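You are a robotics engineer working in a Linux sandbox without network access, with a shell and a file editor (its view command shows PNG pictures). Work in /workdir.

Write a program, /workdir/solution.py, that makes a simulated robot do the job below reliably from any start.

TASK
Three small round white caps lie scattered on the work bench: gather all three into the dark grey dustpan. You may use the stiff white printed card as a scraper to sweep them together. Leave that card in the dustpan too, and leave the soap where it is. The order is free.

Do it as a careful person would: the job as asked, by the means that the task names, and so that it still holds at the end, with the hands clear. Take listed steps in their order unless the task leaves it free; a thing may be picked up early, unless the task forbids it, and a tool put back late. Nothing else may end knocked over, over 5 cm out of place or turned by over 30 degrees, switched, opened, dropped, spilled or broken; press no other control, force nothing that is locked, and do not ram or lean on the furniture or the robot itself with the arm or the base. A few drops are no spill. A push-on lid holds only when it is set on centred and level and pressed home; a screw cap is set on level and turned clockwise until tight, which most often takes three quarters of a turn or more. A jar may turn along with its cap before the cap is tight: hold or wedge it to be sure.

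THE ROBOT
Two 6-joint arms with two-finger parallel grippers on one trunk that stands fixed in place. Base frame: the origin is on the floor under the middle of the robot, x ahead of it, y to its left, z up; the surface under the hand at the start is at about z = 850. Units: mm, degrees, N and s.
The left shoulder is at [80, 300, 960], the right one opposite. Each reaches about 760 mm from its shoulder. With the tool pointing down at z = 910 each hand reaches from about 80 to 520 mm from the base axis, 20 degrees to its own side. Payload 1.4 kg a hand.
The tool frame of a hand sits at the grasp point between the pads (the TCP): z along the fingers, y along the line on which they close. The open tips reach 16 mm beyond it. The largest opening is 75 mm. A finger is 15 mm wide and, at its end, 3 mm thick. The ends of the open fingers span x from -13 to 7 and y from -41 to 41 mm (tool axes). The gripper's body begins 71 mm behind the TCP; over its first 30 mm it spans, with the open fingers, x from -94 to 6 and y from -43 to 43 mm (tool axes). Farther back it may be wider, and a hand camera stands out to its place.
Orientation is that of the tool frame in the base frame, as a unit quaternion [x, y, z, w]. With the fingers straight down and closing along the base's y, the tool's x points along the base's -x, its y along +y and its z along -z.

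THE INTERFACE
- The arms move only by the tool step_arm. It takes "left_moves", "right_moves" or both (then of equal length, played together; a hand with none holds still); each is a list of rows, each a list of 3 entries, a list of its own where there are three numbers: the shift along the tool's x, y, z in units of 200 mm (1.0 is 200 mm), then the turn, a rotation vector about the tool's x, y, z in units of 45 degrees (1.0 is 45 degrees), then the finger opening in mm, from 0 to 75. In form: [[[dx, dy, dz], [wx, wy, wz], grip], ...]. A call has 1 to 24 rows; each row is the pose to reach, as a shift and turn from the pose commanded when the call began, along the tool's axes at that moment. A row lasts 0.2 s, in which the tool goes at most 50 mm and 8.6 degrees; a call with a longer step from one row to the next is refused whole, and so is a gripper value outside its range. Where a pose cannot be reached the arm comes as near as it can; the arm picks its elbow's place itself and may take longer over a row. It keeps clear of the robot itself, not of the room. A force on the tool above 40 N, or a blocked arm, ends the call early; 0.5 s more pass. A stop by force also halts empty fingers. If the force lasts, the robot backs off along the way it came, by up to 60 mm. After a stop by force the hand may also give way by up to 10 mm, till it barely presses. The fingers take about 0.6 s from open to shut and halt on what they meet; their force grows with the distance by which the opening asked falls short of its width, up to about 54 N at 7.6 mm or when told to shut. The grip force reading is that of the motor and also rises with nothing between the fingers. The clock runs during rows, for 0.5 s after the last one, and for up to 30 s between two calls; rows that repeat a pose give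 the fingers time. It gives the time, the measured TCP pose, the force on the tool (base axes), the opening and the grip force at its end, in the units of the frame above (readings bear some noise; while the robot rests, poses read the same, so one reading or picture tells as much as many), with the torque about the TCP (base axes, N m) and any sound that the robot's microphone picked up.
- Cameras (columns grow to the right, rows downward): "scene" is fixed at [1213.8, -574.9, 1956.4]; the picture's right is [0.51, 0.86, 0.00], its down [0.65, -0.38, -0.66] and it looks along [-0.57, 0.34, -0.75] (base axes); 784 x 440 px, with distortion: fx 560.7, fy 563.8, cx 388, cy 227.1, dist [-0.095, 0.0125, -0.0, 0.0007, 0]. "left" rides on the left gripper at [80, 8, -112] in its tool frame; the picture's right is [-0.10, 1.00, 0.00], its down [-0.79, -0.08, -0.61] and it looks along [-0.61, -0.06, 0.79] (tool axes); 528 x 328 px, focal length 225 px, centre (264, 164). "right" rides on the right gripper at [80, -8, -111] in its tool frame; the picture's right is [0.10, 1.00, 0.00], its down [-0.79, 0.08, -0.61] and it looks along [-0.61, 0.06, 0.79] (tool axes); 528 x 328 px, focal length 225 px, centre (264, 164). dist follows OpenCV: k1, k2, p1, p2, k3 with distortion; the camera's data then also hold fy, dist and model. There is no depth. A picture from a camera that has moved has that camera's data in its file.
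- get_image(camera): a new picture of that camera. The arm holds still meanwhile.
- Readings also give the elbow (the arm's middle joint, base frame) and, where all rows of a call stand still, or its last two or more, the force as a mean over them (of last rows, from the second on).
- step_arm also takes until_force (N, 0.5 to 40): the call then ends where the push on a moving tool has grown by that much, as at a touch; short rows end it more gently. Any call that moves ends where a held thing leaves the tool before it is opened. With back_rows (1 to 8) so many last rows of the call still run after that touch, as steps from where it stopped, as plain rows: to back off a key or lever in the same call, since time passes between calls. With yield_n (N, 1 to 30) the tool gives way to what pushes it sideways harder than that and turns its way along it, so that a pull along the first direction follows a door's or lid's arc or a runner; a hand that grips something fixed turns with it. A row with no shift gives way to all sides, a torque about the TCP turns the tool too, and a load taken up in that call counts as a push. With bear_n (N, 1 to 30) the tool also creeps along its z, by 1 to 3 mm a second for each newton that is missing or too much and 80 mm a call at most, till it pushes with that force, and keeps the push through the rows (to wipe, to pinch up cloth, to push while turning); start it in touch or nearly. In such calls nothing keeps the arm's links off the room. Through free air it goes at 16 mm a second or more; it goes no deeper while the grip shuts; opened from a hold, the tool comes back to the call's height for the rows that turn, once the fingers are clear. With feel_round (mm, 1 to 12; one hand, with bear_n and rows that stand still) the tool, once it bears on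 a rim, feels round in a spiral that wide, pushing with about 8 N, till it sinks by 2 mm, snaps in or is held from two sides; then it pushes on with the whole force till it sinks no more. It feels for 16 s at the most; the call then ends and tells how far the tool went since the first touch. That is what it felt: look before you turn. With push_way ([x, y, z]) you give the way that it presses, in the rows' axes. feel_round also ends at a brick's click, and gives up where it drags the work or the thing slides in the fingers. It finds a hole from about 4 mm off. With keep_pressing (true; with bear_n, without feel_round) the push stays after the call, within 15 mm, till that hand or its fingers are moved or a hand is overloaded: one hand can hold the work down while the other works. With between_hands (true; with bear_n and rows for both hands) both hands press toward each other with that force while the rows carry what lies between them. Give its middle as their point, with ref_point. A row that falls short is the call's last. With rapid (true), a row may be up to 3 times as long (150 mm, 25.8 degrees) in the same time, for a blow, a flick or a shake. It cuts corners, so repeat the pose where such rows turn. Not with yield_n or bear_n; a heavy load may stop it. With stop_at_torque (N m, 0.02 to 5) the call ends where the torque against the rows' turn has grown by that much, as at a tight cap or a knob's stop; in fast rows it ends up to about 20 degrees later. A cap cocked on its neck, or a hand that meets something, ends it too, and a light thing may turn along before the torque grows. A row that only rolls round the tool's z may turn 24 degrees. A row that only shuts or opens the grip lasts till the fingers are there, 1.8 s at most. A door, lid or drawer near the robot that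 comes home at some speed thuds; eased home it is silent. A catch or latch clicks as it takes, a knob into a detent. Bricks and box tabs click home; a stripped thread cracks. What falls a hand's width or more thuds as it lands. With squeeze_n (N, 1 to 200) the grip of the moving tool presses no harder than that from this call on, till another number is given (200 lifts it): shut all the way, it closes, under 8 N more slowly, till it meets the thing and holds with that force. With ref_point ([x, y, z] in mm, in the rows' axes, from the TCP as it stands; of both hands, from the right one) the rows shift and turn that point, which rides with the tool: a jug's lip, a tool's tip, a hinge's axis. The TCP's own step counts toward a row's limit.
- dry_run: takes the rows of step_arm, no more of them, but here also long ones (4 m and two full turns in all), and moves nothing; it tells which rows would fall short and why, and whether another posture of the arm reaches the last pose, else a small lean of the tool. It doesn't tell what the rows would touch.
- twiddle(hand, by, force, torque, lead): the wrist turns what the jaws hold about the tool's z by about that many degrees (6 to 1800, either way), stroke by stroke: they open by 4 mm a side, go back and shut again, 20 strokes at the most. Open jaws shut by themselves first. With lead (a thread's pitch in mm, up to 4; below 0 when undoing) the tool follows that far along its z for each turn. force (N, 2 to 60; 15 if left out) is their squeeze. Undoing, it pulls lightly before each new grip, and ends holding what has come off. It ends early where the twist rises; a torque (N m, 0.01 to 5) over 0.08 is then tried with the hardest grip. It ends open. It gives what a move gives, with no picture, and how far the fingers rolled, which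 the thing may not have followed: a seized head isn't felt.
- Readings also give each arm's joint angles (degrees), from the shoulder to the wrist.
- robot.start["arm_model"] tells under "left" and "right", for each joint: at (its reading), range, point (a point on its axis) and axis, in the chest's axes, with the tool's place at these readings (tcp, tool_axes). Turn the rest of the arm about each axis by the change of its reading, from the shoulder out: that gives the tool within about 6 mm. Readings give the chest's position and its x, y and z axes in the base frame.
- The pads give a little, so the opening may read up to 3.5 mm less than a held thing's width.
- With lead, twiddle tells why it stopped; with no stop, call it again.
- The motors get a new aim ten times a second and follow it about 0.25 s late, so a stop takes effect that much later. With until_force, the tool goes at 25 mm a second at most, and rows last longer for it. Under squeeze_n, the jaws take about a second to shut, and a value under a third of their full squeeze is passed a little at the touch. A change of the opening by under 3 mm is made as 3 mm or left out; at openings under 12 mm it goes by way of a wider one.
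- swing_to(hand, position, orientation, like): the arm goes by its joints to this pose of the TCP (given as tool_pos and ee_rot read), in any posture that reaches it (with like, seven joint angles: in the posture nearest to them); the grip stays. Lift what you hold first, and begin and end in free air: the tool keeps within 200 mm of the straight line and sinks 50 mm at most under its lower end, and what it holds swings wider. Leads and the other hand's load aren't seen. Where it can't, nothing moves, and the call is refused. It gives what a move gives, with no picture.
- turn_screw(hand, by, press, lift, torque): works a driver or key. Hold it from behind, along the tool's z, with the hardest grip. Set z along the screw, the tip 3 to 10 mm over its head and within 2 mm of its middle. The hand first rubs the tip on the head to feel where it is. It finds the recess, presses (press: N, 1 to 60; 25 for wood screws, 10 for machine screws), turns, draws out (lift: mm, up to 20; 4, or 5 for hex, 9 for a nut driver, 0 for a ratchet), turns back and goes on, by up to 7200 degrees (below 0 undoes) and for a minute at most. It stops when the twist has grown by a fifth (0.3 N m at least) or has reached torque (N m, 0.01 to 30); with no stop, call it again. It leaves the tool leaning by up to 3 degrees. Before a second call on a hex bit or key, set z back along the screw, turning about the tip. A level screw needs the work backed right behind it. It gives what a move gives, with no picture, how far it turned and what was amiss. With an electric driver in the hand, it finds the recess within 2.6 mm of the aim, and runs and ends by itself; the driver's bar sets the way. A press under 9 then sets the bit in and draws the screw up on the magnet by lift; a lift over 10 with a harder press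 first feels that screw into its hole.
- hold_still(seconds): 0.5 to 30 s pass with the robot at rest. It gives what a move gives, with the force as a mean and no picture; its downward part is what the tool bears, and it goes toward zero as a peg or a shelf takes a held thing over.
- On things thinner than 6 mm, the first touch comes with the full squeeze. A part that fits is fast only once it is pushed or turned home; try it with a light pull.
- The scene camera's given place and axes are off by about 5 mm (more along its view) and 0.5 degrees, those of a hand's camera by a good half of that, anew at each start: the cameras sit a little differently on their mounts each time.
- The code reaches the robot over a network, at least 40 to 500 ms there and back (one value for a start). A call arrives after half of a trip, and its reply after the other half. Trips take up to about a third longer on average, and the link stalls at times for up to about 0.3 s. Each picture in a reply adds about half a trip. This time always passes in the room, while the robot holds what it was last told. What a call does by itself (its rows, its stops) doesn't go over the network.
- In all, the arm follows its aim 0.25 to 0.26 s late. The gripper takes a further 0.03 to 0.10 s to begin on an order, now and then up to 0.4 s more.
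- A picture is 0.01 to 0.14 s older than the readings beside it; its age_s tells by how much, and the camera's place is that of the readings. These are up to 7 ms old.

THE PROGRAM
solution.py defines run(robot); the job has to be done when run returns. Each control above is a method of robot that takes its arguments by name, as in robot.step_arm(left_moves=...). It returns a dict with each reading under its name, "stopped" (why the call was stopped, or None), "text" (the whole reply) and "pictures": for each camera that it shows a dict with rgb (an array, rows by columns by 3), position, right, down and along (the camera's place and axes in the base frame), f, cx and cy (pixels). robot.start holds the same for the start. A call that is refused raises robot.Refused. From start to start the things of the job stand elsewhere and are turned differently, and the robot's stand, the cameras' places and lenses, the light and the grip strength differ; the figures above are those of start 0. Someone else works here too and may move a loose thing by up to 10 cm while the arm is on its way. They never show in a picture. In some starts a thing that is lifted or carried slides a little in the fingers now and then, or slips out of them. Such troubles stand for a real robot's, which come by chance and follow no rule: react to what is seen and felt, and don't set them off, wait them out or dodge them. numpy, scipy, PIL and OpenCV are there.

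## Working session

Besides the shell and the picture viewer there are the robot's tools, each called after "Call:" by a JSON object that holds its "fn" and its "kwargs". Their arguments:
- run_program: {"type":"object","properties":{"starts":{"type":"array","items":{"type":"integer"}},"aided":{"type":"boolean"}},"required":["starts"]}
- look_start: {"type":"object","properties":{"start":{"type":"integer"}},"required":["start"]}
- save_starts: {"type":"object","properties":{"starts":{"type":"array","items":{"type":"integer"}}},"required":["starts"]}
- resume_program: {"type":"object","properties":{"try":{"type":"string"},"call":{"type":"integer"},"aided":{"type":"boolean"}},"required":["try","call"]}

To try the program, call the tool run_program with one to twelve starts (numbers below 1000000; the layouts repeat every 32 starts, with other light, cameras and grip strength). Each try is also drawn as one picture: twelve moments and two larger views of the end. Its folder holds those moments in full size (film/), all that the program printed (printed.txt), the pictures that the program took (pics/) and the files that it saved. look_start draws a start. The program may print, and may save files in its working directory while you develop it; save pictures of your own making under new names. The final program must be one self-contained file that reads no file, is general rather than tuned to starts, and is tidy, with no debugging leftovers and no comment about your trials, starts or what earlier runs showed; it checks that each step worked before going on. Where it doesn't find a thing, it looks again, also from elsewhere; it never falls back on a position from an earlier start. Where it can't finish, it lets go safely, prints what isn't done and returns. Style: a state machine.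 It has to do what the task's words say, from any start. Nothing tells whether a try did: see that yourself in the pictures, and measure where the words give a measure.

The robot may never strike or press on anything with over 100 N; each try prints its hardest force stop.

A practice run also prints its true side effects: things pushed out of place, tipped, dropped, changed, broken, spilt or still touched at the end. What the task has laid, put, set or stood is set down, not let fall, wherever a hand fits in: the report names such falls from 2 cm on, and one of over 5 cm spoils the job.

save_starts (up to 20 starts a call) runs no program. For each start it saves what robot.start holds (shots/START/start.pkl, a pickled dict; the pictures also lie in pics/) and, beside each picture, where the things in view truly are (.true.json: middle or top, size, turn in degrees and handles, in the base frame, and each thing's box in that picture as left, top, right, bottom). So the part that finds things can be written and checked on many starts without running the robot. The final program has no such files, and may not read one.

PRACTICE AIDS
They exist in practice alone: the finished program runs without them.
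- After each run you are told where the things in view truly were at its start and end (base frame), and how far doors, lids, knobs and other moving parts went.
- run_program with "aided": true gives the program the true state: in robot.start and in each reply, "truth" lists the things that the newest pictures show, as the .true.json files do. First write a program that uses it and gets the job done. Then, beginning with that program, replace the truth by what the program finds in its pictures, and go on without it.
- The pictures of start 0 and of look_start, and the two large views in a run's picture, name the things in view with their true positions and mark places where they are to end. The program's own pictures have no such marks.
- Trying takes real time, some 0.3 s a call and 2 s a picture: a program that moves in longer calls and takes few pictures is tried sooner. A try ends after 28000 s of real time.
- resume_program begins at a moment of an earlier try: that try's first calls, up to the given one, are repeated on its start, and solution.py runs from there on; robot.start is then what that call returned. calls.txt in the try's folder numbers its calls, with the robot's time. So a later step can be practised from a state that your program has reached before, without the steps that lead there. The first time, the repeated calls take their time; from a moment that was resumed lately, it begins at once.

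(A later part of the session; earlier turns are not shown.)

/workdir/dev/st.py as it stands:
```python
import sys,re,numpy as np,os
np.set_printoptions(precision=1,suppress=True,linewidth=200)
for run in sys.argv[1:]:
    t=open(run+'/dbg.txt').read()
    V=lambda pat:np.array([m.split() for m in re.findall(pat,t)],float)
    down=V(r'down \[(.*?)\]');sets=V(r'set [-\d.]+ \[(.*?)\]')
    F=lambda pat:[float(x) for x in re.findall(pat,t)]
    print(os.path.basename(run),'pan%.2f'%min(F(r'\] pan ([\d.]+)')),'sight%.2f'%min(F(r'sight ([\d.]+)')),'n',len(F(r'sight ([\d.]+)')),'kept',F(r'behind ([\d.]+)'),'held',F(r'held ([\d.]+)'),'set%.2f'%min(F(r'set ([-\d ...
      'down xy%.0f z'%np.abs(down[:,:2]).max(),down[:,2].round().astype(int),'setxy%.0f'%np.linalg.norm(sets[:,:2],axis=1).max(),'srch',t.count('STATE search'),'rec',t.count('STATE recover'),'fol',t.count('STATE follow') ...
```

Call:
{"fn": "run_program", "kwargs": {"starts": [53,54,55,56,57,58,59,60,61,62,63,64]}}

```text
start 53: the program ran to its end; ended at 201 s after 139 calls; force stops 0; side effects: none; picture: runs/018_start53/film.png
truly, at the start (base frame, mm): lime shampoo cap middle [360.0, 70.0, 860.0], turned 90.0 degrees; dustpan middle [405.0, -298.0, 882.0], turned 90.0 degrees; gummy bottle cap middle [510.0, 220.0, 860.0], turned 90.0 degrees; musk shampoo cap middle [380.0, 190.0, 860.0], turned 90.0 degrees; shelf care card middle [500.0, 80.0, 914.0], turned 90.0 degrees; shea soap box middle [500.0, 80.0, 882.0], turned 90.0 degrees; dusty rose soap pack middle [680.0, 295.0, 879.0], turned 90.0 degrees; self-inking stamp middle [620.0, -420.0, 894.0], turned -90.0 degrees; stamp's sprung foot middle [620.0, -420.0, 869.0], slid to -0.0 (shut 0.0, open 12.0); dusty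 lemon soap pack middle [690.0, 180.0, 878.0], turned 90.0 degrees; sticky herbal soap pack middle [680.0, -80.0, 878.0], turned 90.0 degrees; dusty aqua soap pack middle [670.0, 50.0, 878.0], turned 90.0 degrees; wad of shrink film middle [800.0, 353.0, 855.0], its own corners [[783.0, 341.0, 850.0], [818.0, 384.0, 858.0], [827.0, 362.0, 859.0], [775.0, 322.0, 852.0]], 24% lying open
truly, at the end (base frame, mm): lime shampoo cap middle [354.0, -254.0, 864.0], turned 47.0 degrees; dustpan middle [405.0, -297.0, 882.0], turned 90.0 degrees; gummy bottle cap middle [455.0, -250.0, 864.0], turned 18.0 degrees; musk shampoo cap middle [388.0, -207.0, 864.0], turned 84.0 degrees; shelf care card middle [457.0, -237.0, 854.0], turned 92.0 degrees
truly, parts that move: stamp's sprung foot slides from 0 (shut) to 12 (open) mm: -0 at the start, -0 to -0 on the way, -0 at the end; top pedestal drawer slides from 0 (shut) to 455 (open) mm: 0 at the start, 0 to 0 on the way, 0 at the end
Done: the three caps and the card lie in the dustpan.

start 54: the program ran to its end; ended at 208 s after 128 calls; force stops 0; side effects: none; picture: runs/018_start54/film.png
truly, at the start (base frame, mm): lime shampoo cap middle [460.0, -30.0, 860.0], turned 90.0 degrees; dustpan middle [489.0, -374.0, 882.0], turned 85.0 degrees; gummy bottle cap middle [610.0, 120.0, 860.0], turned 90.0 degrees; musk shampoo cap middle [480.0, 90.0, 860.0], turned 90.0 degrees; shelf care card middle [600.0, -20.0, 914.0], turned 90.0 degrees; shea soap box middle [600.0, -20.0, 882.0], turned 90.0 degrees; self-inking stamp middle [720.0, -520.0, 894.0], turned -90.0 degrees; stamp's sprung foot middle [720.0, -520.0, 869.0], slid to -0.0 (shut 0.0, open 12.0); dusty rose soap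 pack middle [780.0, 195.0, 879.0], turned 90.0 degrees; sticky herbal soap pack middle [780.0, -180.0, 878.0], turned 90.0 degrees; dusty aqua soap pack middle [770.0, -50.0, 878.0], turned 90.0 degrees; dusty lemon soap pack middle [790.0, 80.0, 878.0], turned 90.0 degrees
truly, at the end (base frame, mm): lime shampoo cap middle [455.0, -329.0, 864.0], turned 51.0 degrees; dustpan middle [488.0, -369.0, 882.0], turned 85.0 degrees; gummy bottle cap middle [473.0, -278.0, 864.0], turned 63.0 degrees; musk shampoo cap middle [407.0, -289.0, 864.0], turned 24.0 degrees; shelf care card middle [546.0, -316.0, 854.0], turned 84.0 degrees
truly, parts that move: stamp's sprung foot slides from 0 (shut) to 12 (open) mm: -0 at the start, -0 to -0 on the way, -0 at the end; scan key slides from 0 (shut) to 2 (open) mm: -0 at the start, -0 to -0 on the way, -0 at the end
Done: the three caps and the card lie in the dustpan.

start 55: the program ran to its end; ended at 226 s after 131 calls; force stops 0; side effects: none; picture: runs/018_start55/film.png
truly, at the start (base frame, mm): lime shampoo cap middle [410.0, 70.0, 860.0], turned 90.0 degrees; dustpan middle [502.0, -262.0, 882.0], turned 87.0 degrees; gummy bottle cap middle [560.0, 220.0, 860.0], turned 90.0 degrees; musk shampoo cap middle [430.0, 190.0, 860.0], turned 90.0 degrees; shelf care card middle [550.0, 80.0, 914.0], turned 90.0 degrees; shea soap box middle [550.0, 80.0, 882.0], turned 90.0 degrees; self-inking stamp middle [670.0, -420.0, 894.0], turned -90.0 degrees; stamp's sprung foot middle [670.0, -420.0, 869.0], slid to -0.0 (shut 0.0, open 12.0); dusty rose soap pack middle [730.0, 295.0, 879.0], turned 90.0 degrees; dusty lemon soap pack middle [740.0, 180.0, 878.0], turned 90.0 degrees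; sticky herbal soap pack middle [730.0, -80.0, 878.0], turned 90.0 degrees; dusty aqua soap pack middle [720.0, 50.0, 878.0], turned 90.0 degrees
truly, at the end (base frame, mm): lime shampoo cap middle [470.0, -228.0, 864.0], turned 54.0 degrees; dustpan middle [501.0, -263.0, 882.0], turned 87.0 degrees; gummy bottle cap middle [493.0, -182.0, 864.0], turned 81.0 degrees; musk shampoo cap middle [424.0, -187.0, 864.0], turned 22.0 degrees; shelf care card middle [553.0, -209.0, 854.0], turned 87.0 degrees
truly, parts that move: stamp's sprung foot slides from 0 (shut) to 12 (open) mm: -0 at the start, -0 to -0 on the way, -0 at the end; scan key slides from 0 (shut) to 2 (open) mm: -0 at the start, -0 to -0 on the way, -0 at the end; kitchen scale tare button slides from 0 (shut) to 2 (open) mm: -0 at the start, -0 to -0 on the way, -0 at the end
Done: the three caps and the card lie in the dustpan.

start 56: the program ran to its end; ended at 187 s after 113 calls; force stops 0; side effects: none; picture: runs/018_start56/film.png
truly, at the start (base frame, mm): lime shampoo cap middle [360.0, 70.0, 860.0], turned 90.0 degrees; dustpan middle [422.0, -235.0, 882.0], turned -75.0 degrees; gummy bottle cap middle [510.0, 220.0, 860.0], turned 90.0 degrees; musk shampoo cap middle [380.0, 190.0, 860.0], turned 90.0 degrees; shelf care card middle [500.0, 80.0, 914.0], turned 90.0 degrees; shea soap box middle [500.0, 80.0, 882.0], turned 90.0 degrees; self-inking stamp middle [620.0, -420.0, 894.0], turned -90.0 degrees; stamp's sprung foot middle [620.0, -420.0, 869.0], slid to -0.0 (shut 0.0, open 12.0); dusty rose soap pack middle [680.0, 295.0, 879.0], turned 90.0 degrees; dusty lemon soap pack middle [690.0, 180.0, 878.0], turned 90.0 degrees; sticky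 herbal soap pack middle [680.0, -80.0, 878.0], turned 90.0 degrees; dusty aqua soap pack middle [670.0, 50.0, 878.0], turned 90.0 degrees; scan key middle [800.0, -320.0, 879.0], slid to -0.0 (shut 0.0, open 2.0)
truly, at the end (base frame, mm): lime shampoo cap middle [359.0, -291.0, 864.0], turned 44.0 degrees; dustpan middle [421.0, -235.0, 882.0], turned -75.0 degrees; gummy bottle cap middle [408.0, -251.0, 863.0], turned 139.0 degrees; musk shampoo cap middle [414.0, -304.0, 864.0], turned 32.0 degrees; shelf care card middle [486.0, -278.0, 854.0], turned 103.0 degrees
truly, parts that move: stamp's sprung foot slides from 0 (shut) to 12 (open) mm: -0 at the start, -0 to -0 on the way, -0 at the end; scan key slides from 0 (shut) to 2 (open) mm: -0 at the start, -0 to -0 on the way, -0 at the end; print key slides from 0 (shut) to 2 (open) mm: -0 at the start, -0 to -0 on the way, -0 at the end; kitchen scale tare button slides from 0 (shut) to 2 (open) mm: -0 at the start, -0 to -0 on the way, -0 at the end
Done: the three caps and the card lie in the dustpan.

start 57: the program ran to its end; ended at 200 s after 132 calls; force stops 0; side effects: none; picture: runs/018_start57/film.png
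truly, at the start (base frame, mm): lime shampoo cap middle [460.0, 20.0, 860.0], turned 90.0 degrees; dustpan middle [550.0, -308.0, 882.0], turned 90.0 degrees; gummy bottle cap middle [610.0, 170.0, 860.0], turned 90.0 degrees; musk shampoo cap middle [480.0, 140.0, 860.0], turned 90.0 degrees; shelf care card middle [600.0, 30.0, 914.0], turned 90.0 degrees; shea soap box middle [600.0, 30.0, 882.0], turned 90.0 degrees; dusty rose soap pack middle [780.0, 245.0, 879.0], turned 90.0 degrees; dusty lemon soap pack middle [790.0, 130.0, 878.0], turned 90.0 degrees; self-inking stamp middle [720.0, -470.0, 894.0], turned -90.0 degrees; stamp's sprung foot middle [720.0, -470.0, 869.0], slid to -0.0 (shut 0.0, open 12.0)
truly, at the end (base frame, mm): lime shampoo cap middle [514.0, -280.0, 864.0], turned 53.0 degrees; dustpan middle [549.0, -306.0, 882.0], turned 90.0 degrees; gummy bottle cap middle [534.0, -231.0, 864.0], turned 83.0 degrees; musk shampoo cap middle [460.0, -238.0, 864.0], turned 26.0 degrees; shelf care card middle [598.0, -252.0, 854.0], turned 89.0 degrees
truly, parts that move: stamp's sprung foot slides from 0 (shut) to 12 (open) mm: -0 at the start, -0 to -0 on the way, -0 at the end
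Done: the three caps and the card lie in the dustpan.

start 58: the program ran to its end; ended at 192 s after 127 calls; force stops 0; side effects: none; picture: runs/018_start58/film.png
truly, at the start (base frame, mm): lime shampoo cap middle [410.0, 70.0, 860.0], turned 90.0 degrees; dustpan middle [500.0, -254.0, 882.0], turned 90.0 degrees; gummy bottle cap middle [560.0, 220.0, 860.0], turned 90.0 degrees; musk shampoo cap middle [430.0, 190.0, 860.0], turned 90.0 degrees; shelf care card middle [550.0, 80.0, 914.0], turned 90.0 degrees; shea soap box middle [550.0, 80.0, 882.0], turned 90.0 degrees; self-inking stamp middle [670.0, -420.0, 894.0], turned -90.0 degrees; stamp's sprung foot middle [670.0, -420.0, 869.0], slid to -0.0 (shut 0.0, open 12.0); dusty rose soap pack middle [730.0, 295.0, 879.0], turned 90.0 degrees; dusty lemon soap pack middle [740.0, 180.0, 878.0], turned 90.0 degrees; sticky herbal soap pack middle [730.0, -80.0, 878.0], turned 90.0 degrees; dusty aqua soap pack middle [720.0, 50.0, 878.0], turned 90.0 degrees
truly, at the end (base frame, mm): lime shampoo cap middle [462.0, -221.0, 864.0], turned 56.0 degrees; dustpan middle [497.0, -252.0, 882.0], turned 90.0 degrees; gummy bottle cap middle [485.0, -171.0, 864.0], turned 82.0 degrees; musk shampoo cap middle [410.0, -179.0, 864.0], turned 26.0 degrees; shelf care card middle [551.0, -198.0, 854.0], turned 91.0 degrees
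truly, parts that move: stamp's sprung foot slides from 0 (shut) to 12 (open) mm: -0 at the start, -0 to -0 on the way, -0 at the end
Done: the three caps and the card lie in the dustpan.

start 59: the program ran to its end; ended at 179 s after 125 calls; force stops 0; side effects: none; picture: runs/018_start59/film.png
truly, at the start (base frame, mm): lime shampoo cap middle [460.0, 20.0, 860.0], turned 90.0 degrees; dustpan middle [521.0, -264.0, 882.0], turned 78.0 degrees; gummy bottle cap middle [610.0, 170.0, 860.0], turned 90.0 degrees; musk shampoo cap middle [480.0, 140.0, 860.0], turned 90.0 degrees; shelf care card middle [600.0, 30.0, 914.0], turned 90.0 degrees; shea soap box middle [600.0, 30.0, 882.0], turned 90.0 degrees; dusty rose soap pack middle [780.0, 245.0, 879.0], turned 90.0 degrees; dusty lemon soap pack middle [790.0, 130.0, 878.0], turned 90.0 degrees; self-inking stamp middle [720.0, -470.0, 894.0], turned -90.0 degrees; stamp's sprung foot middle [720.0, -470.0, 869.0], slid to -0.0 (shut 0.0, open 12.0)
truly, at the end (base frame, mm): lime shampoo cap middle [496.0, -201.0, 864.0], turned 64.0 degrees; dustpan middle [521.0, -264.0, 882.0], turned 77.0 degrees; gummy bottle cap middle [455.0, -146.0, 864.0], turned 5.0 degrees; musk shampoo cap middle [457.0, -247.0, 863.0], turned 121.0 degrees; shelf care card middle [583.0, -218.0, 854.0], turned 77.0 degrees
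truly, parts that move: stamp's sprung foot slides from 0 (shut) to 12 (open) mm: -0 at the start, -0 to -0 on the way, -0 at the end
Done: the three caps and the card lie in the dustpan.

start 60: the program ran to its end; ended at 224 s after 137 calls; force stops 0; side effects: none; picture: runs/018_start60/film.png
truly, at the start (base frame, mm): lime shampoo cap middle [410.0, 20.0, 860.0], turned 90.0 degrees; dustpan middle [498.0, -349.0, 882.0], turned 85.0 degrees; gummy bottle cap middle [560.0, 170.0, 860.0], turned 90.0 degrees; musk shampoo cap middle [430.0, 140.0, 860.0], turned 90.0 degrees; shelf care card middle [550.0, 30.0, 914.0], turned 90.0 degrees; shea soap box middle [550.0, 30.0, 882.0], turned 90.0 degrees; self-inking stamp middle [670.0, -470.0, 894.0], turned -90.0 degrees; stamp's sprung foot middle [670.0, -470.0, 869.0], slid to -0.0 (shut 0.0, open 12.0); dusty rose soap pack middle [730.0, 245.0, 879.0], turned 90.0 degrees; sticky herbal soap pack middle [730.0, -130.0, 878.0], turned 90.0 degrees; dusty lemon soap pack middle [740.0, 130.0, 878.0], turned 90.0 degrees; dusty aqua soap pack middle [720.0, 0.0, 878.0], turned 90.0 degrees
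truly, at the end (base frame, mm): lime shampoo cap middle [464.0, -313.0, 864.0], turned 49.0 degrees; dustpan middle [497.0, -348.0, 882.0], turned 85.0 degrees; gummy bottle cap middle [493.0, -272.0, 864.0], turned 72.0 degrees; musk shampoo cap middle [419.0, -275.0, 864.0], turned 15.0 degrees; shelf care card middle [551.0, -295.0, 854.0], turned 86.0 degrees
truly, parts that move: stamp's sprung foot slides from 0 (shut) to 12 (open) mm: -0 at the start, -0 to -0 on the way, -0 at the end; scan key slides from 0 (shut) to 2 (open) mm: -0 at the start, -0 to -0 on the way, -0 at the end; kitchen scale tare button slides from 0 (shut) to 2 (open) mm: -0 at the start, -0 to -0 on the way, -0 at the end; print key slides from 0 (shut) to 2 (open) mm: -0 at the start, -0 to -0 on the way, -0 at the end; top pedestal drawer slides from 0 (shut) to 455 (open) mm: 0 at the start, 0 to 0 on the way, 0 at the end
Done: the three caps and the card lie in the dustpan.

start 61: the program ran to its end; ended at 183 s after 127 calls; force stops 0; side effects: none; picture: runs/018_start61/film.png
truly, at the start (base frame, mm): lime shampoo cap middle [460.0, 20.0, 860.0], turned 90.0 degrees; dustpan middle [517.0, -254.0, 882.0], turned 85.0 degrees; gummy bottle cap middle [610.0, 170.0, 860.0], turned 90.0 degrees; musk shampoo cap middle [480.0, 140.0, 860.0], turned 90.0 degrees; shelf care card middle [600.0, 30.0, 914.0], turned 90.0 degrees; shea soap box middle [600.0, 30.0, 882.0], turned 90.0 degrees; dusty rose soap pack middle [780.0, 245.0, 879.0], turned 90.0 degrees; dusty lemon soap pack middle [790.0, 130.0, 878.0], turned 90.0 degrees; self-inking stamp middle [720.0, -470.0, 894.0], turned -90.0 degrees; stamp's sprung foot middle [720.0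, -470.0, 869.0], slid to -0.0 (shut 0.0, open 12.0)
truly, at the end (base frame, mm): lime shampoo cap middle [485.0, -194.0, 864.0], turned 64.0 degrees; dustpan middle [517.0, -254.0, 882.0], turned 85.0 degrees; gummy bottle cap middle [556.0, -215.0, 864.0], turned -6.0 degrees; musk shampoo cap middle [436.0, -207.0, 864.0], turned 26.0 degrees; shelf care card middle [574.0, -202.0, 854.0], turned 87.0 degrees
truly, parts that move: stamp's sprung foot slides from 0 (shut) to 12 (open) mm: -0 at the start, -0 to -0 on the way, -0 at the end; scan key slides from 0 (shut) to 2 (open) mm: -0 at the start, -0 to -0 on the way, -0 at the end; kitchen scale tare button slides from 0 (shut) to 2 (open) mm: -0 at the start, -0 to -0 on the way, -0 at the end
Done: the three caps and the card lie in the dustpan.

start 62: the program ran to its end; ended at 195 s after 133 calls; force stops 0; side effects: none; picture: runs/018_start62/film.png
truly, at the start (base frame, mm): lime shampoo cap middle [410.0, 70.0, 860.0], turned 90.0 degrees; dustpan middle [500.0, -255.0, 882.0], turned 90.0 degrees; gummy bottle cap middle [560.0, 220.0, 860.0], turned 90.0 degrees; musk shampoo cap middle [430.0, 190.0, 860.0], turned 90.0 degrees; shelf care card middle [550.0, 80.0, 914.0], turned 90.0 degrees; shea soap box middle [550.0, 80.0, 882.0], turned 90.0 degrees; self-inking stamp middle [670.0, -420.0, 894.0], turned -90.0 degrees; stamp's sprung foot middle [670.0, -420.0, 869.0], slid to -0.0 (shut 0.0, open 12.0); dusty rose soap pack middle [730.0, 295.0, 879.0], turned 90.0 degrees; dusty lemon soap pack middle [740.0, 180.0, 878.0], turned 90.0 degrees; sticky herbal soap pack middle [730.0, -80.0, 878.0], turned 90.0 degrees; dusty aqua soap pack middle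 [720.0, 50.0, 878.0], turned 90.0 degrees
truly, at the end (base frame, mm): lime shampoo cap middle [465.0, -207.0, 864.0], turned 55.0 degrees; dustpan middle [500.0, -253.0, 882.0], turned 89.0 degrees; gummy bottle cap middle [564.0, -205.0, 864.0], turned 29.0 degrees; musk shampoo cap middle [414.0, -177.0, 864.0], turned 25.0 degrees; shelf care card middle [550.0, -198.0, 854.0], turned 90.0 degrees
truly, parts that move: stamp's sprung foot slides from 0 (shut) to 12 (open) mm: -0 at the start, -0 to -0 on the way, -0 at the end; scan key slides from 0 (shut) to 2 (open) mm: -0 at the start, -0 to -0 on the way, -0 at the end; kitchen scale tare button slides from 0 (shut) to 2 (open) mm: -0 at the start, -0 to -0 on the way, -0 at the end
Done: the three caps and the card lie in the dustpan.

start 63: the program ran to its end; ended at 206 s after 128 calls; force stops 0; side effects: none; picture: runs/018_start63/film.png
truly, at the start (base frame, mm): lime shampoo cap middle [460.0, -30.0, 860.0], turned 90.0 degrees; dustpan middle [517.0, -321.0, 882.0], turned 108.0 degrees; gummy bottle cap middle [610.0, 120.0, 860.0], turned 90.0 degrees; musk shampoo cap middle [480.0, 90.0, 860.0], turned 90.0 degrees; shelf care card middle [600.0, -20.0, 914.0], turned 90.0 degrees; shea soap box middle [600.0, -20.0, 882.0], turned 90.0 degrees; dusty rose soap pack middle [780.0, 195.0, 879.0], turned 90.0 degrees
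truly, at the end (base frame, mm): lime shampoo cap middle [470.0, -289.0, 864.0], turned 53.0 degrees; dustpan middle [518.0, -321.0, 882.0], turned 108.0 degrees; gummy bottle cap middle [476.0, -245.0, 864.0], turned 115.0 degrees; musk shampoo cap middle [412.0, -275.0, 864.0], turned 69.0 degrees; shelf care card middle [547.0, -253.0, 854.0], turned 107.0 degrees
truly, parts that move: stamp's sprung foot slides from 0 (shut) to 12 (open) mm: -0 at the start, -0 to -0 on the way, -0 at the end; scan key slides from 0 (shut) to 2 (open) mm: -0 at the start, -0 to -0 on the way, -0 at the end; kitchen scale tare button slides from 0 (shut) to 2 (open) mm: -0 at the start, -0 to -0 on the way, -0 at the end
Done: the three caps and the card lie in the dustpan.

start 64: the program ran to its end; ended at 208 s after 150 calls; force stops 0; side effects: none; picture: runs/018_start64/film.png
truly, at the start (base frame, mm): lime shampoo cap middle [410.0, 20.0, 860.0], turned 90.0 degrees; dustpan middle [474.0, -362.0, 882.0], turned 80.0 degrees; gummy bottle cap middle [560.0, 170.0, 860.0], turned 90.0 degrees; musk shampoo cap middle [430.0, 140.0, 860.0], turned 90.0 degrees; shelf care card middle [550.0, 30.0, 914.0], turned 90.0 degrees; shea soap box middle [550.0, 30.0, 882.0], turned 90.0 degrees; self-inking stamp middle [670.0, -470.0, 894.0], turned -90.0 degrees; stamp's sprung foot middle [670.0, -470.0, 869.0], slid to -0.0 (shut 0.0, open 12.0); dusty rose soap pack middle [730.0, 245.0, 879.0], turned 90.0 degrees; sticky herbal soap pack middle [730.0, -130.0, 878.0], turned 90.0 degrees; dusty lemon soap pack middle [740.0, 130.0, 878.0], turned 90.0 degrees; dusty aqua soap pack middle [720.0, 0.0, 878.0], turned 90.0 degrees
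truly, at the end (base frame, mm): lime shampoo cap middle [440.0, -311.0, 864.0], turned 44.0 degrees; dustpan middle [474.0, -361.0, 882.0], turned 80.0 degrees; gummy bottle cap middle [401.0, -249.0, 864.0], turned -56.0 degrees; musk shampoo cap middle [469.0, -268.0, 864.0], turned 79.0 degrees; shelf care card middle [532.0, -314.0, 854.0], turned 76.0 degrees
truly, parts that move: stamp's sprung foot slides from 0 (shut) to 12 (open) mm: -0 at the start, -0 to -0 on the way, -0 at the end; scan key slides from 0 (shut) to 2 (open) mm: -0 at the start, -0 to -0 on the way, -0 at the end; kitchen scale tare button slides from 0 (shut) to 2 (open) mm: -0 at the start, -0 to -0 on the way, -0 at the end
Done: the three caps and the card lie in the dustpan.
```

```bash
cd /workdir/dev; python3 st.py ../runs/018*; for r in ../runs/018*; do echo $(basename $r) $(grep -o "spot \[[^]]*\] \[[^]]*\]" $r/dbg.txt | sed 's/spot \[[^]]*\] //' | grep " 4\. *\]") $(grep "rest" $r/dbg.txt | cut -d' ' -f3- | cut -c1-45); done; grep -v "STATE\|\] pan\|\] card" ../runs/018_start64/dbg.txt | cut -c1-150 | sed -n 12,60p
```

```text
018_start53 pan0.93 sight0.54 n 24 kept [0.29] held [0.98] set0.71 w 0.0 down xy4 z [ 5 -1  0 -4 -1 -4] setxy8 srch 0 rec 0 fol 0
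018_start54 pan0.96 sight0.69 n 18 kept [0.05] held [0.95] set0.75 w 0.0 down xy3 z [ 3  0  0 -3  0 -2] setxy5 srch 1 rec 0 fol 0
018_start55 pan1.06 sight0.59 n 21 kept [0.18] held [0.94] set0.60 w 0.0 down xy2 z [-2  4  1 -1  2 -1] setxy7 srch 0 rec 0 fol 0
018_start56 pan1.02 sight0.63 n 18 kept [0.11] held [0.95] set0.64 w 0.0 down xy2 z [-1 -4 -3 -2 -1] setxy7 srch 0 rec 0 fol 0
018_start57 pan0.99 sight0.67 n 20 kept [0.34] held [0.99] set0.75 w 0.0 down xy2 z [-2 -2  1 -2  0  0] setxy8 srch 1 rec 0 fol 0
018_start58 pan0.99 sight0.61 n 19 kept [0.31] held [0.99] set0.66 w 0.0 down xy2 z [-2  2  2 -3  1 -1] setxy7 srch 0 rec 0 fol 0
018_start59 pan1.04 sight0.62 n 18 kept [0.3] held [0.99] set0.74 w 0.0 down xy2 z [-1  6  0 -2 -2 -1] setxy9 srch 0 rec 0 fol 0
018_start60 pan1.04 sight0.65 n 22 kept [0.13] held [0.92] set0.69 w 0.0 down xy1 z [-2 -2  1  2  1  0] setxy9 srch 0 rec 0 fol 0
018_start61 pan1.04 sight0.59 n 19 kept [0.18] held [0.94] set0.71 w 0.0 down xy3 z [ 1  3  1 -2  2  7] setxy9 srch 0 rec 0 fol 0
018_start62 pan1.03 sight0.54 n 22 kept [0.31] held [0.97] set0.64 w 0.0 down xy2 z [ 1  2  2 -2  2 -2] setxy9 srch 0 rec 0 fol 0
018_start63 pan1.00 sight0.61 n 18 kept [0.08] held [0.91] set0.75 w 0.0 down xy2 z [-1  0  0 -2  0 -2] setxy8 srch 1 rec 0 fol 0
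018_start64 pan0.92 sight0.59 n 22 kept [0.18] held [0.97] set0.70 w 0.0 down xy2 z [ 2 -2  1 -1 -3 -2] setxy11 srch 3 rec 0 fol 0
018_start53 [-5. 34. 4.] [46. 17. 4.] [ -5. -68. 4.] [ 9.8 -20.9 51.3] [ 0.8 -0. -0.6] held [-7
018_start54 [-5. 34. 4.] [29. 85. 4.] [46. 17. 4.] [ 24.4 -28.7 57.4] [ 0.7 -0.1 -0.7] held [-7
018_start55 [-5. 34. 4.] [29. 85. 4.] [46. 17. 4.] [ 8.2 -20. 52.1] [ 0.8 -0. -0.6] held [-8
018_start56 [ -5. -68. 4.] [ 29. -17. 4.] [-39. -17. 4.] [21.1 26.4 59.7] [ 0.7 0.2 -0.7] held [-4.1
018_start57 [-5. 34. 4.] [29. 85. 4.] [46. 17. 4.] [ 13.2 -21.1 51.2] [ 0.8 0. -0.6] held [-3
018_start58 [-5. 34. 4.] [29. 85. 4.] [46. 17. 4.] [ 9.6 -21. 51.4] [ 0.8 -0. -0.6] held [-7
018_start59 [12. 34. 4.] [-39. 68. 4.] [46. 85. 4.] [ 11.4 -20.4 51.7] [ 0.8 -0.2 -0.6] held [-5
018_start60 [-5. 34. 4.] [29. 85. 4.] [46. 17. 4.] [ 9.5 -22.5 50.2] [ 0.8 -0.1 -0.6] held [-7
018_start61 [12. 34. 4.] [-5. 85. 4.] [ -5. -34. 4.] [ 11.9 -21. 51.3] [ 0.8 -0.1 -0.6] held [-5
018_start62 [-5. 34. 4.] [29. 85. 4.] [ -5. -68. 4.] [ 12.3 -21.2 51.3] [ 0.8 -0. -0.6] held [-4
018_start63 [-5. 34. 4.] [29. 85. 4.] [46. 17. 4.] [ 21.5 -27.6 58.7] [ 0.7 0.2 -0.7] held [-4
018_start64 [-5. 34. 4.] [46. 17. 4.] [46. 85. 4.] [ 12.7 -22.4 50.2] [ 0.8 -0.2 -0.6] held [-4
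[29] caps [(0.81, [415.0, 22.0]), (0.79, [432.0, 145.0]), (0.55, [565.0, 175.0]), (0.48, [652.0, -478.0]), (0.39, [558.0, -372.0]), (0.38, [655.0, -45
[29] plan right [ 0.  42.3 20. ] [  8.7 -38.   20. ]
[32] sight 0.78 [410.5  36.4 853.1] err [ -4.8   3.6 103.7]
[34] sight 0.86 [410.1  33.3 853.1] err [ 5.1 -0.6 41.2]
[36] sight 0.74 [409.2  30.6 852.7] err [ 3.  -2.7 -1.8]
[37] width 31.7
[38] spot [ 449.6 -320.3  854.1] [-5. 34.  4.] -2.9639313712383086 lift 26.0
[43] down [-1.9  0.4 -2.4] width 31.7
[46] set 0.83 [ 2.9  4.5 -0.8]
[49] caps [(0.83, [440.0, -308.0]), (0.79, [432.0, 145.0]), (0.57, [565.0, 175.0]), (0.43, [652.0, -478.0]), (0.41, [558.0, -370.0]), (0.41, [655.0, -
[49] plan left [34.2 50.1 34. ] [  3.6 -22.6  20. ]
[52] sight 0.82 [426.6 153.1 835.8] err [ 14.7   5.  108.7]
[54] sight 0.87 [430.9 150.8 839.8] err [-4.7  0.1 41.4]
[56] sight 0.60 [433.6 148.4 841.4] err [-4.9 -2.   0.5]
[58] sight 0.59 [432.4 147.3 842.5] err [-1.9 -2.3 -1.3]
[59] width 31.8
[59] spot [424.   6. 850.] [309.7 120.4  -0.2] -38.92571110126801 lift 26.0
[63] down [0. 1. 1.] width 31.8
[66] set 0.83 [-4.7  7.3 -0.6]
[69] caps [(0.83, [440.0, -308.0]), (0.76, [420.0, 0.0]), (0.56, [565.0, 175.0]), (0.44, [652.0, -478.0]), (0.41, [558.0, -370.0]), (0.36, [652.0, -44
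[69] plan right [22.6 39.8 20. ] [ 10.5 -39.8  20. ]
[72] sight 0.81 [417.6  12.6 853. ] err [-7.6 -0.3 93.5]
[74] sight 0.83 [416.8   8.5 853.2] err [ 0.6 -3.6 37.4]
[76] sight 0.73 [418.    5.7 851.9] err [ 6.8 -3.6  1.7]
[78] sight 0.76 [417.1   6.5 851.9] err [0.5 1.9 0.3]
[79] width 32.0
[80] spot [ 476.1 -272.4  854.1] [46. 17.  4.] 48.80986875856092 lift 48.0
[85] down [ 1.1 -0.4 -1.3] width 31.7
[88] set 0.78 [4.6 3.4 0.5]
[91] caps [(0.86, [440.0, -308.0]), (0.71, [470.0, -265.0]), (0.54, [565.0, 175.0]), (0.44, [655.0, -450.0]), (0.43, [652.0, -478.0]), (0.42, [558.0, 
[94] caps [(0.57, [542.0, 182.0]), (0.39, [650.0, 130.0]), (0.37, [645.0, 268.0]), (0.36, [700.0, 285.0]), (0.31, [650.0, 160.0]), (0.31, [762.0, 202.
[94] plan left [inf nan nan] [ 7.9 31.1 20. ]
[97] sight 0.76 [540.9 191.  819.2] err [ 17.7  21.4 108.1]
[100] caps [(0.85, [440.0, -308.0]), (0.71, [470.0, -265.0]), (0.56, [565.0, 175.0]), (0.46, [652.0, -478.0]), (0.42, [655.0, -448.0]), (0.4, [558.0, 
[103] caps [(0.73, [585.0, 160.0]), (0.37, [698.0, 108.0]), (0.32, [758.0, 212.0]), (0.31, [598.0, -72.0])]
[103] plan left [inf nan nan] [ 7.9 31.1 20. ]
[106] sight 0.76 [559.2 180.5 837.9] err [-15.4 -19.2  84.3]
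[109] caps [(0.85, [440.0, -308.0]), (0.73, [470.0, -265.0]), (0.57, [565.0, 175.0]), (0.44, [652.0, -478.0]), (0.42, [655.0, -450.0]), (0.39, [558.0,
[112] caps [(0.58, [550.0, 175.0]), (0.38, [658.0, 122.0]), (0.36, [740.0, 272.0]), (0.35, [712.0, 280.0]), (0.33, [538.0, 70.0]), (0.32, [658.0, 155.
[112] plan left [inf nan nan] [ 7.9 31.1 20. ]
[115] sight 0.77 [561.9 184.3 835.1] err [  0.8   3.  101.5]
[117] sight 0.72 [562.5 179.3 841.2] err [ 0.6 -2.7 41.3]
[119] sight 0.78 [564.2 176.9 843.1] err [ 0.6 -3.8  2.2]
[120] width 31.8
[120] spot [424.   6. 850.] [309.8 120.2  -0.2] -38.92571110126801 lift 26.0
[124] down [-0.2  1.5 -3. ] width 31.8
[127] set 0.70 [-6.2  9.  -0.9]
[130] caps [(0.85, [440.0, -308.0]), (0.69, [470.0, -265.0]), (0.48, [425.0, 5.0]), (0.45, [655.0, -450.0]), (0.41, [558.0, -370.0]), (0.41, [652.0, -
[130] plan right [27.3 39.9 20. ] [ 10.6 -38.9  20. ]
```

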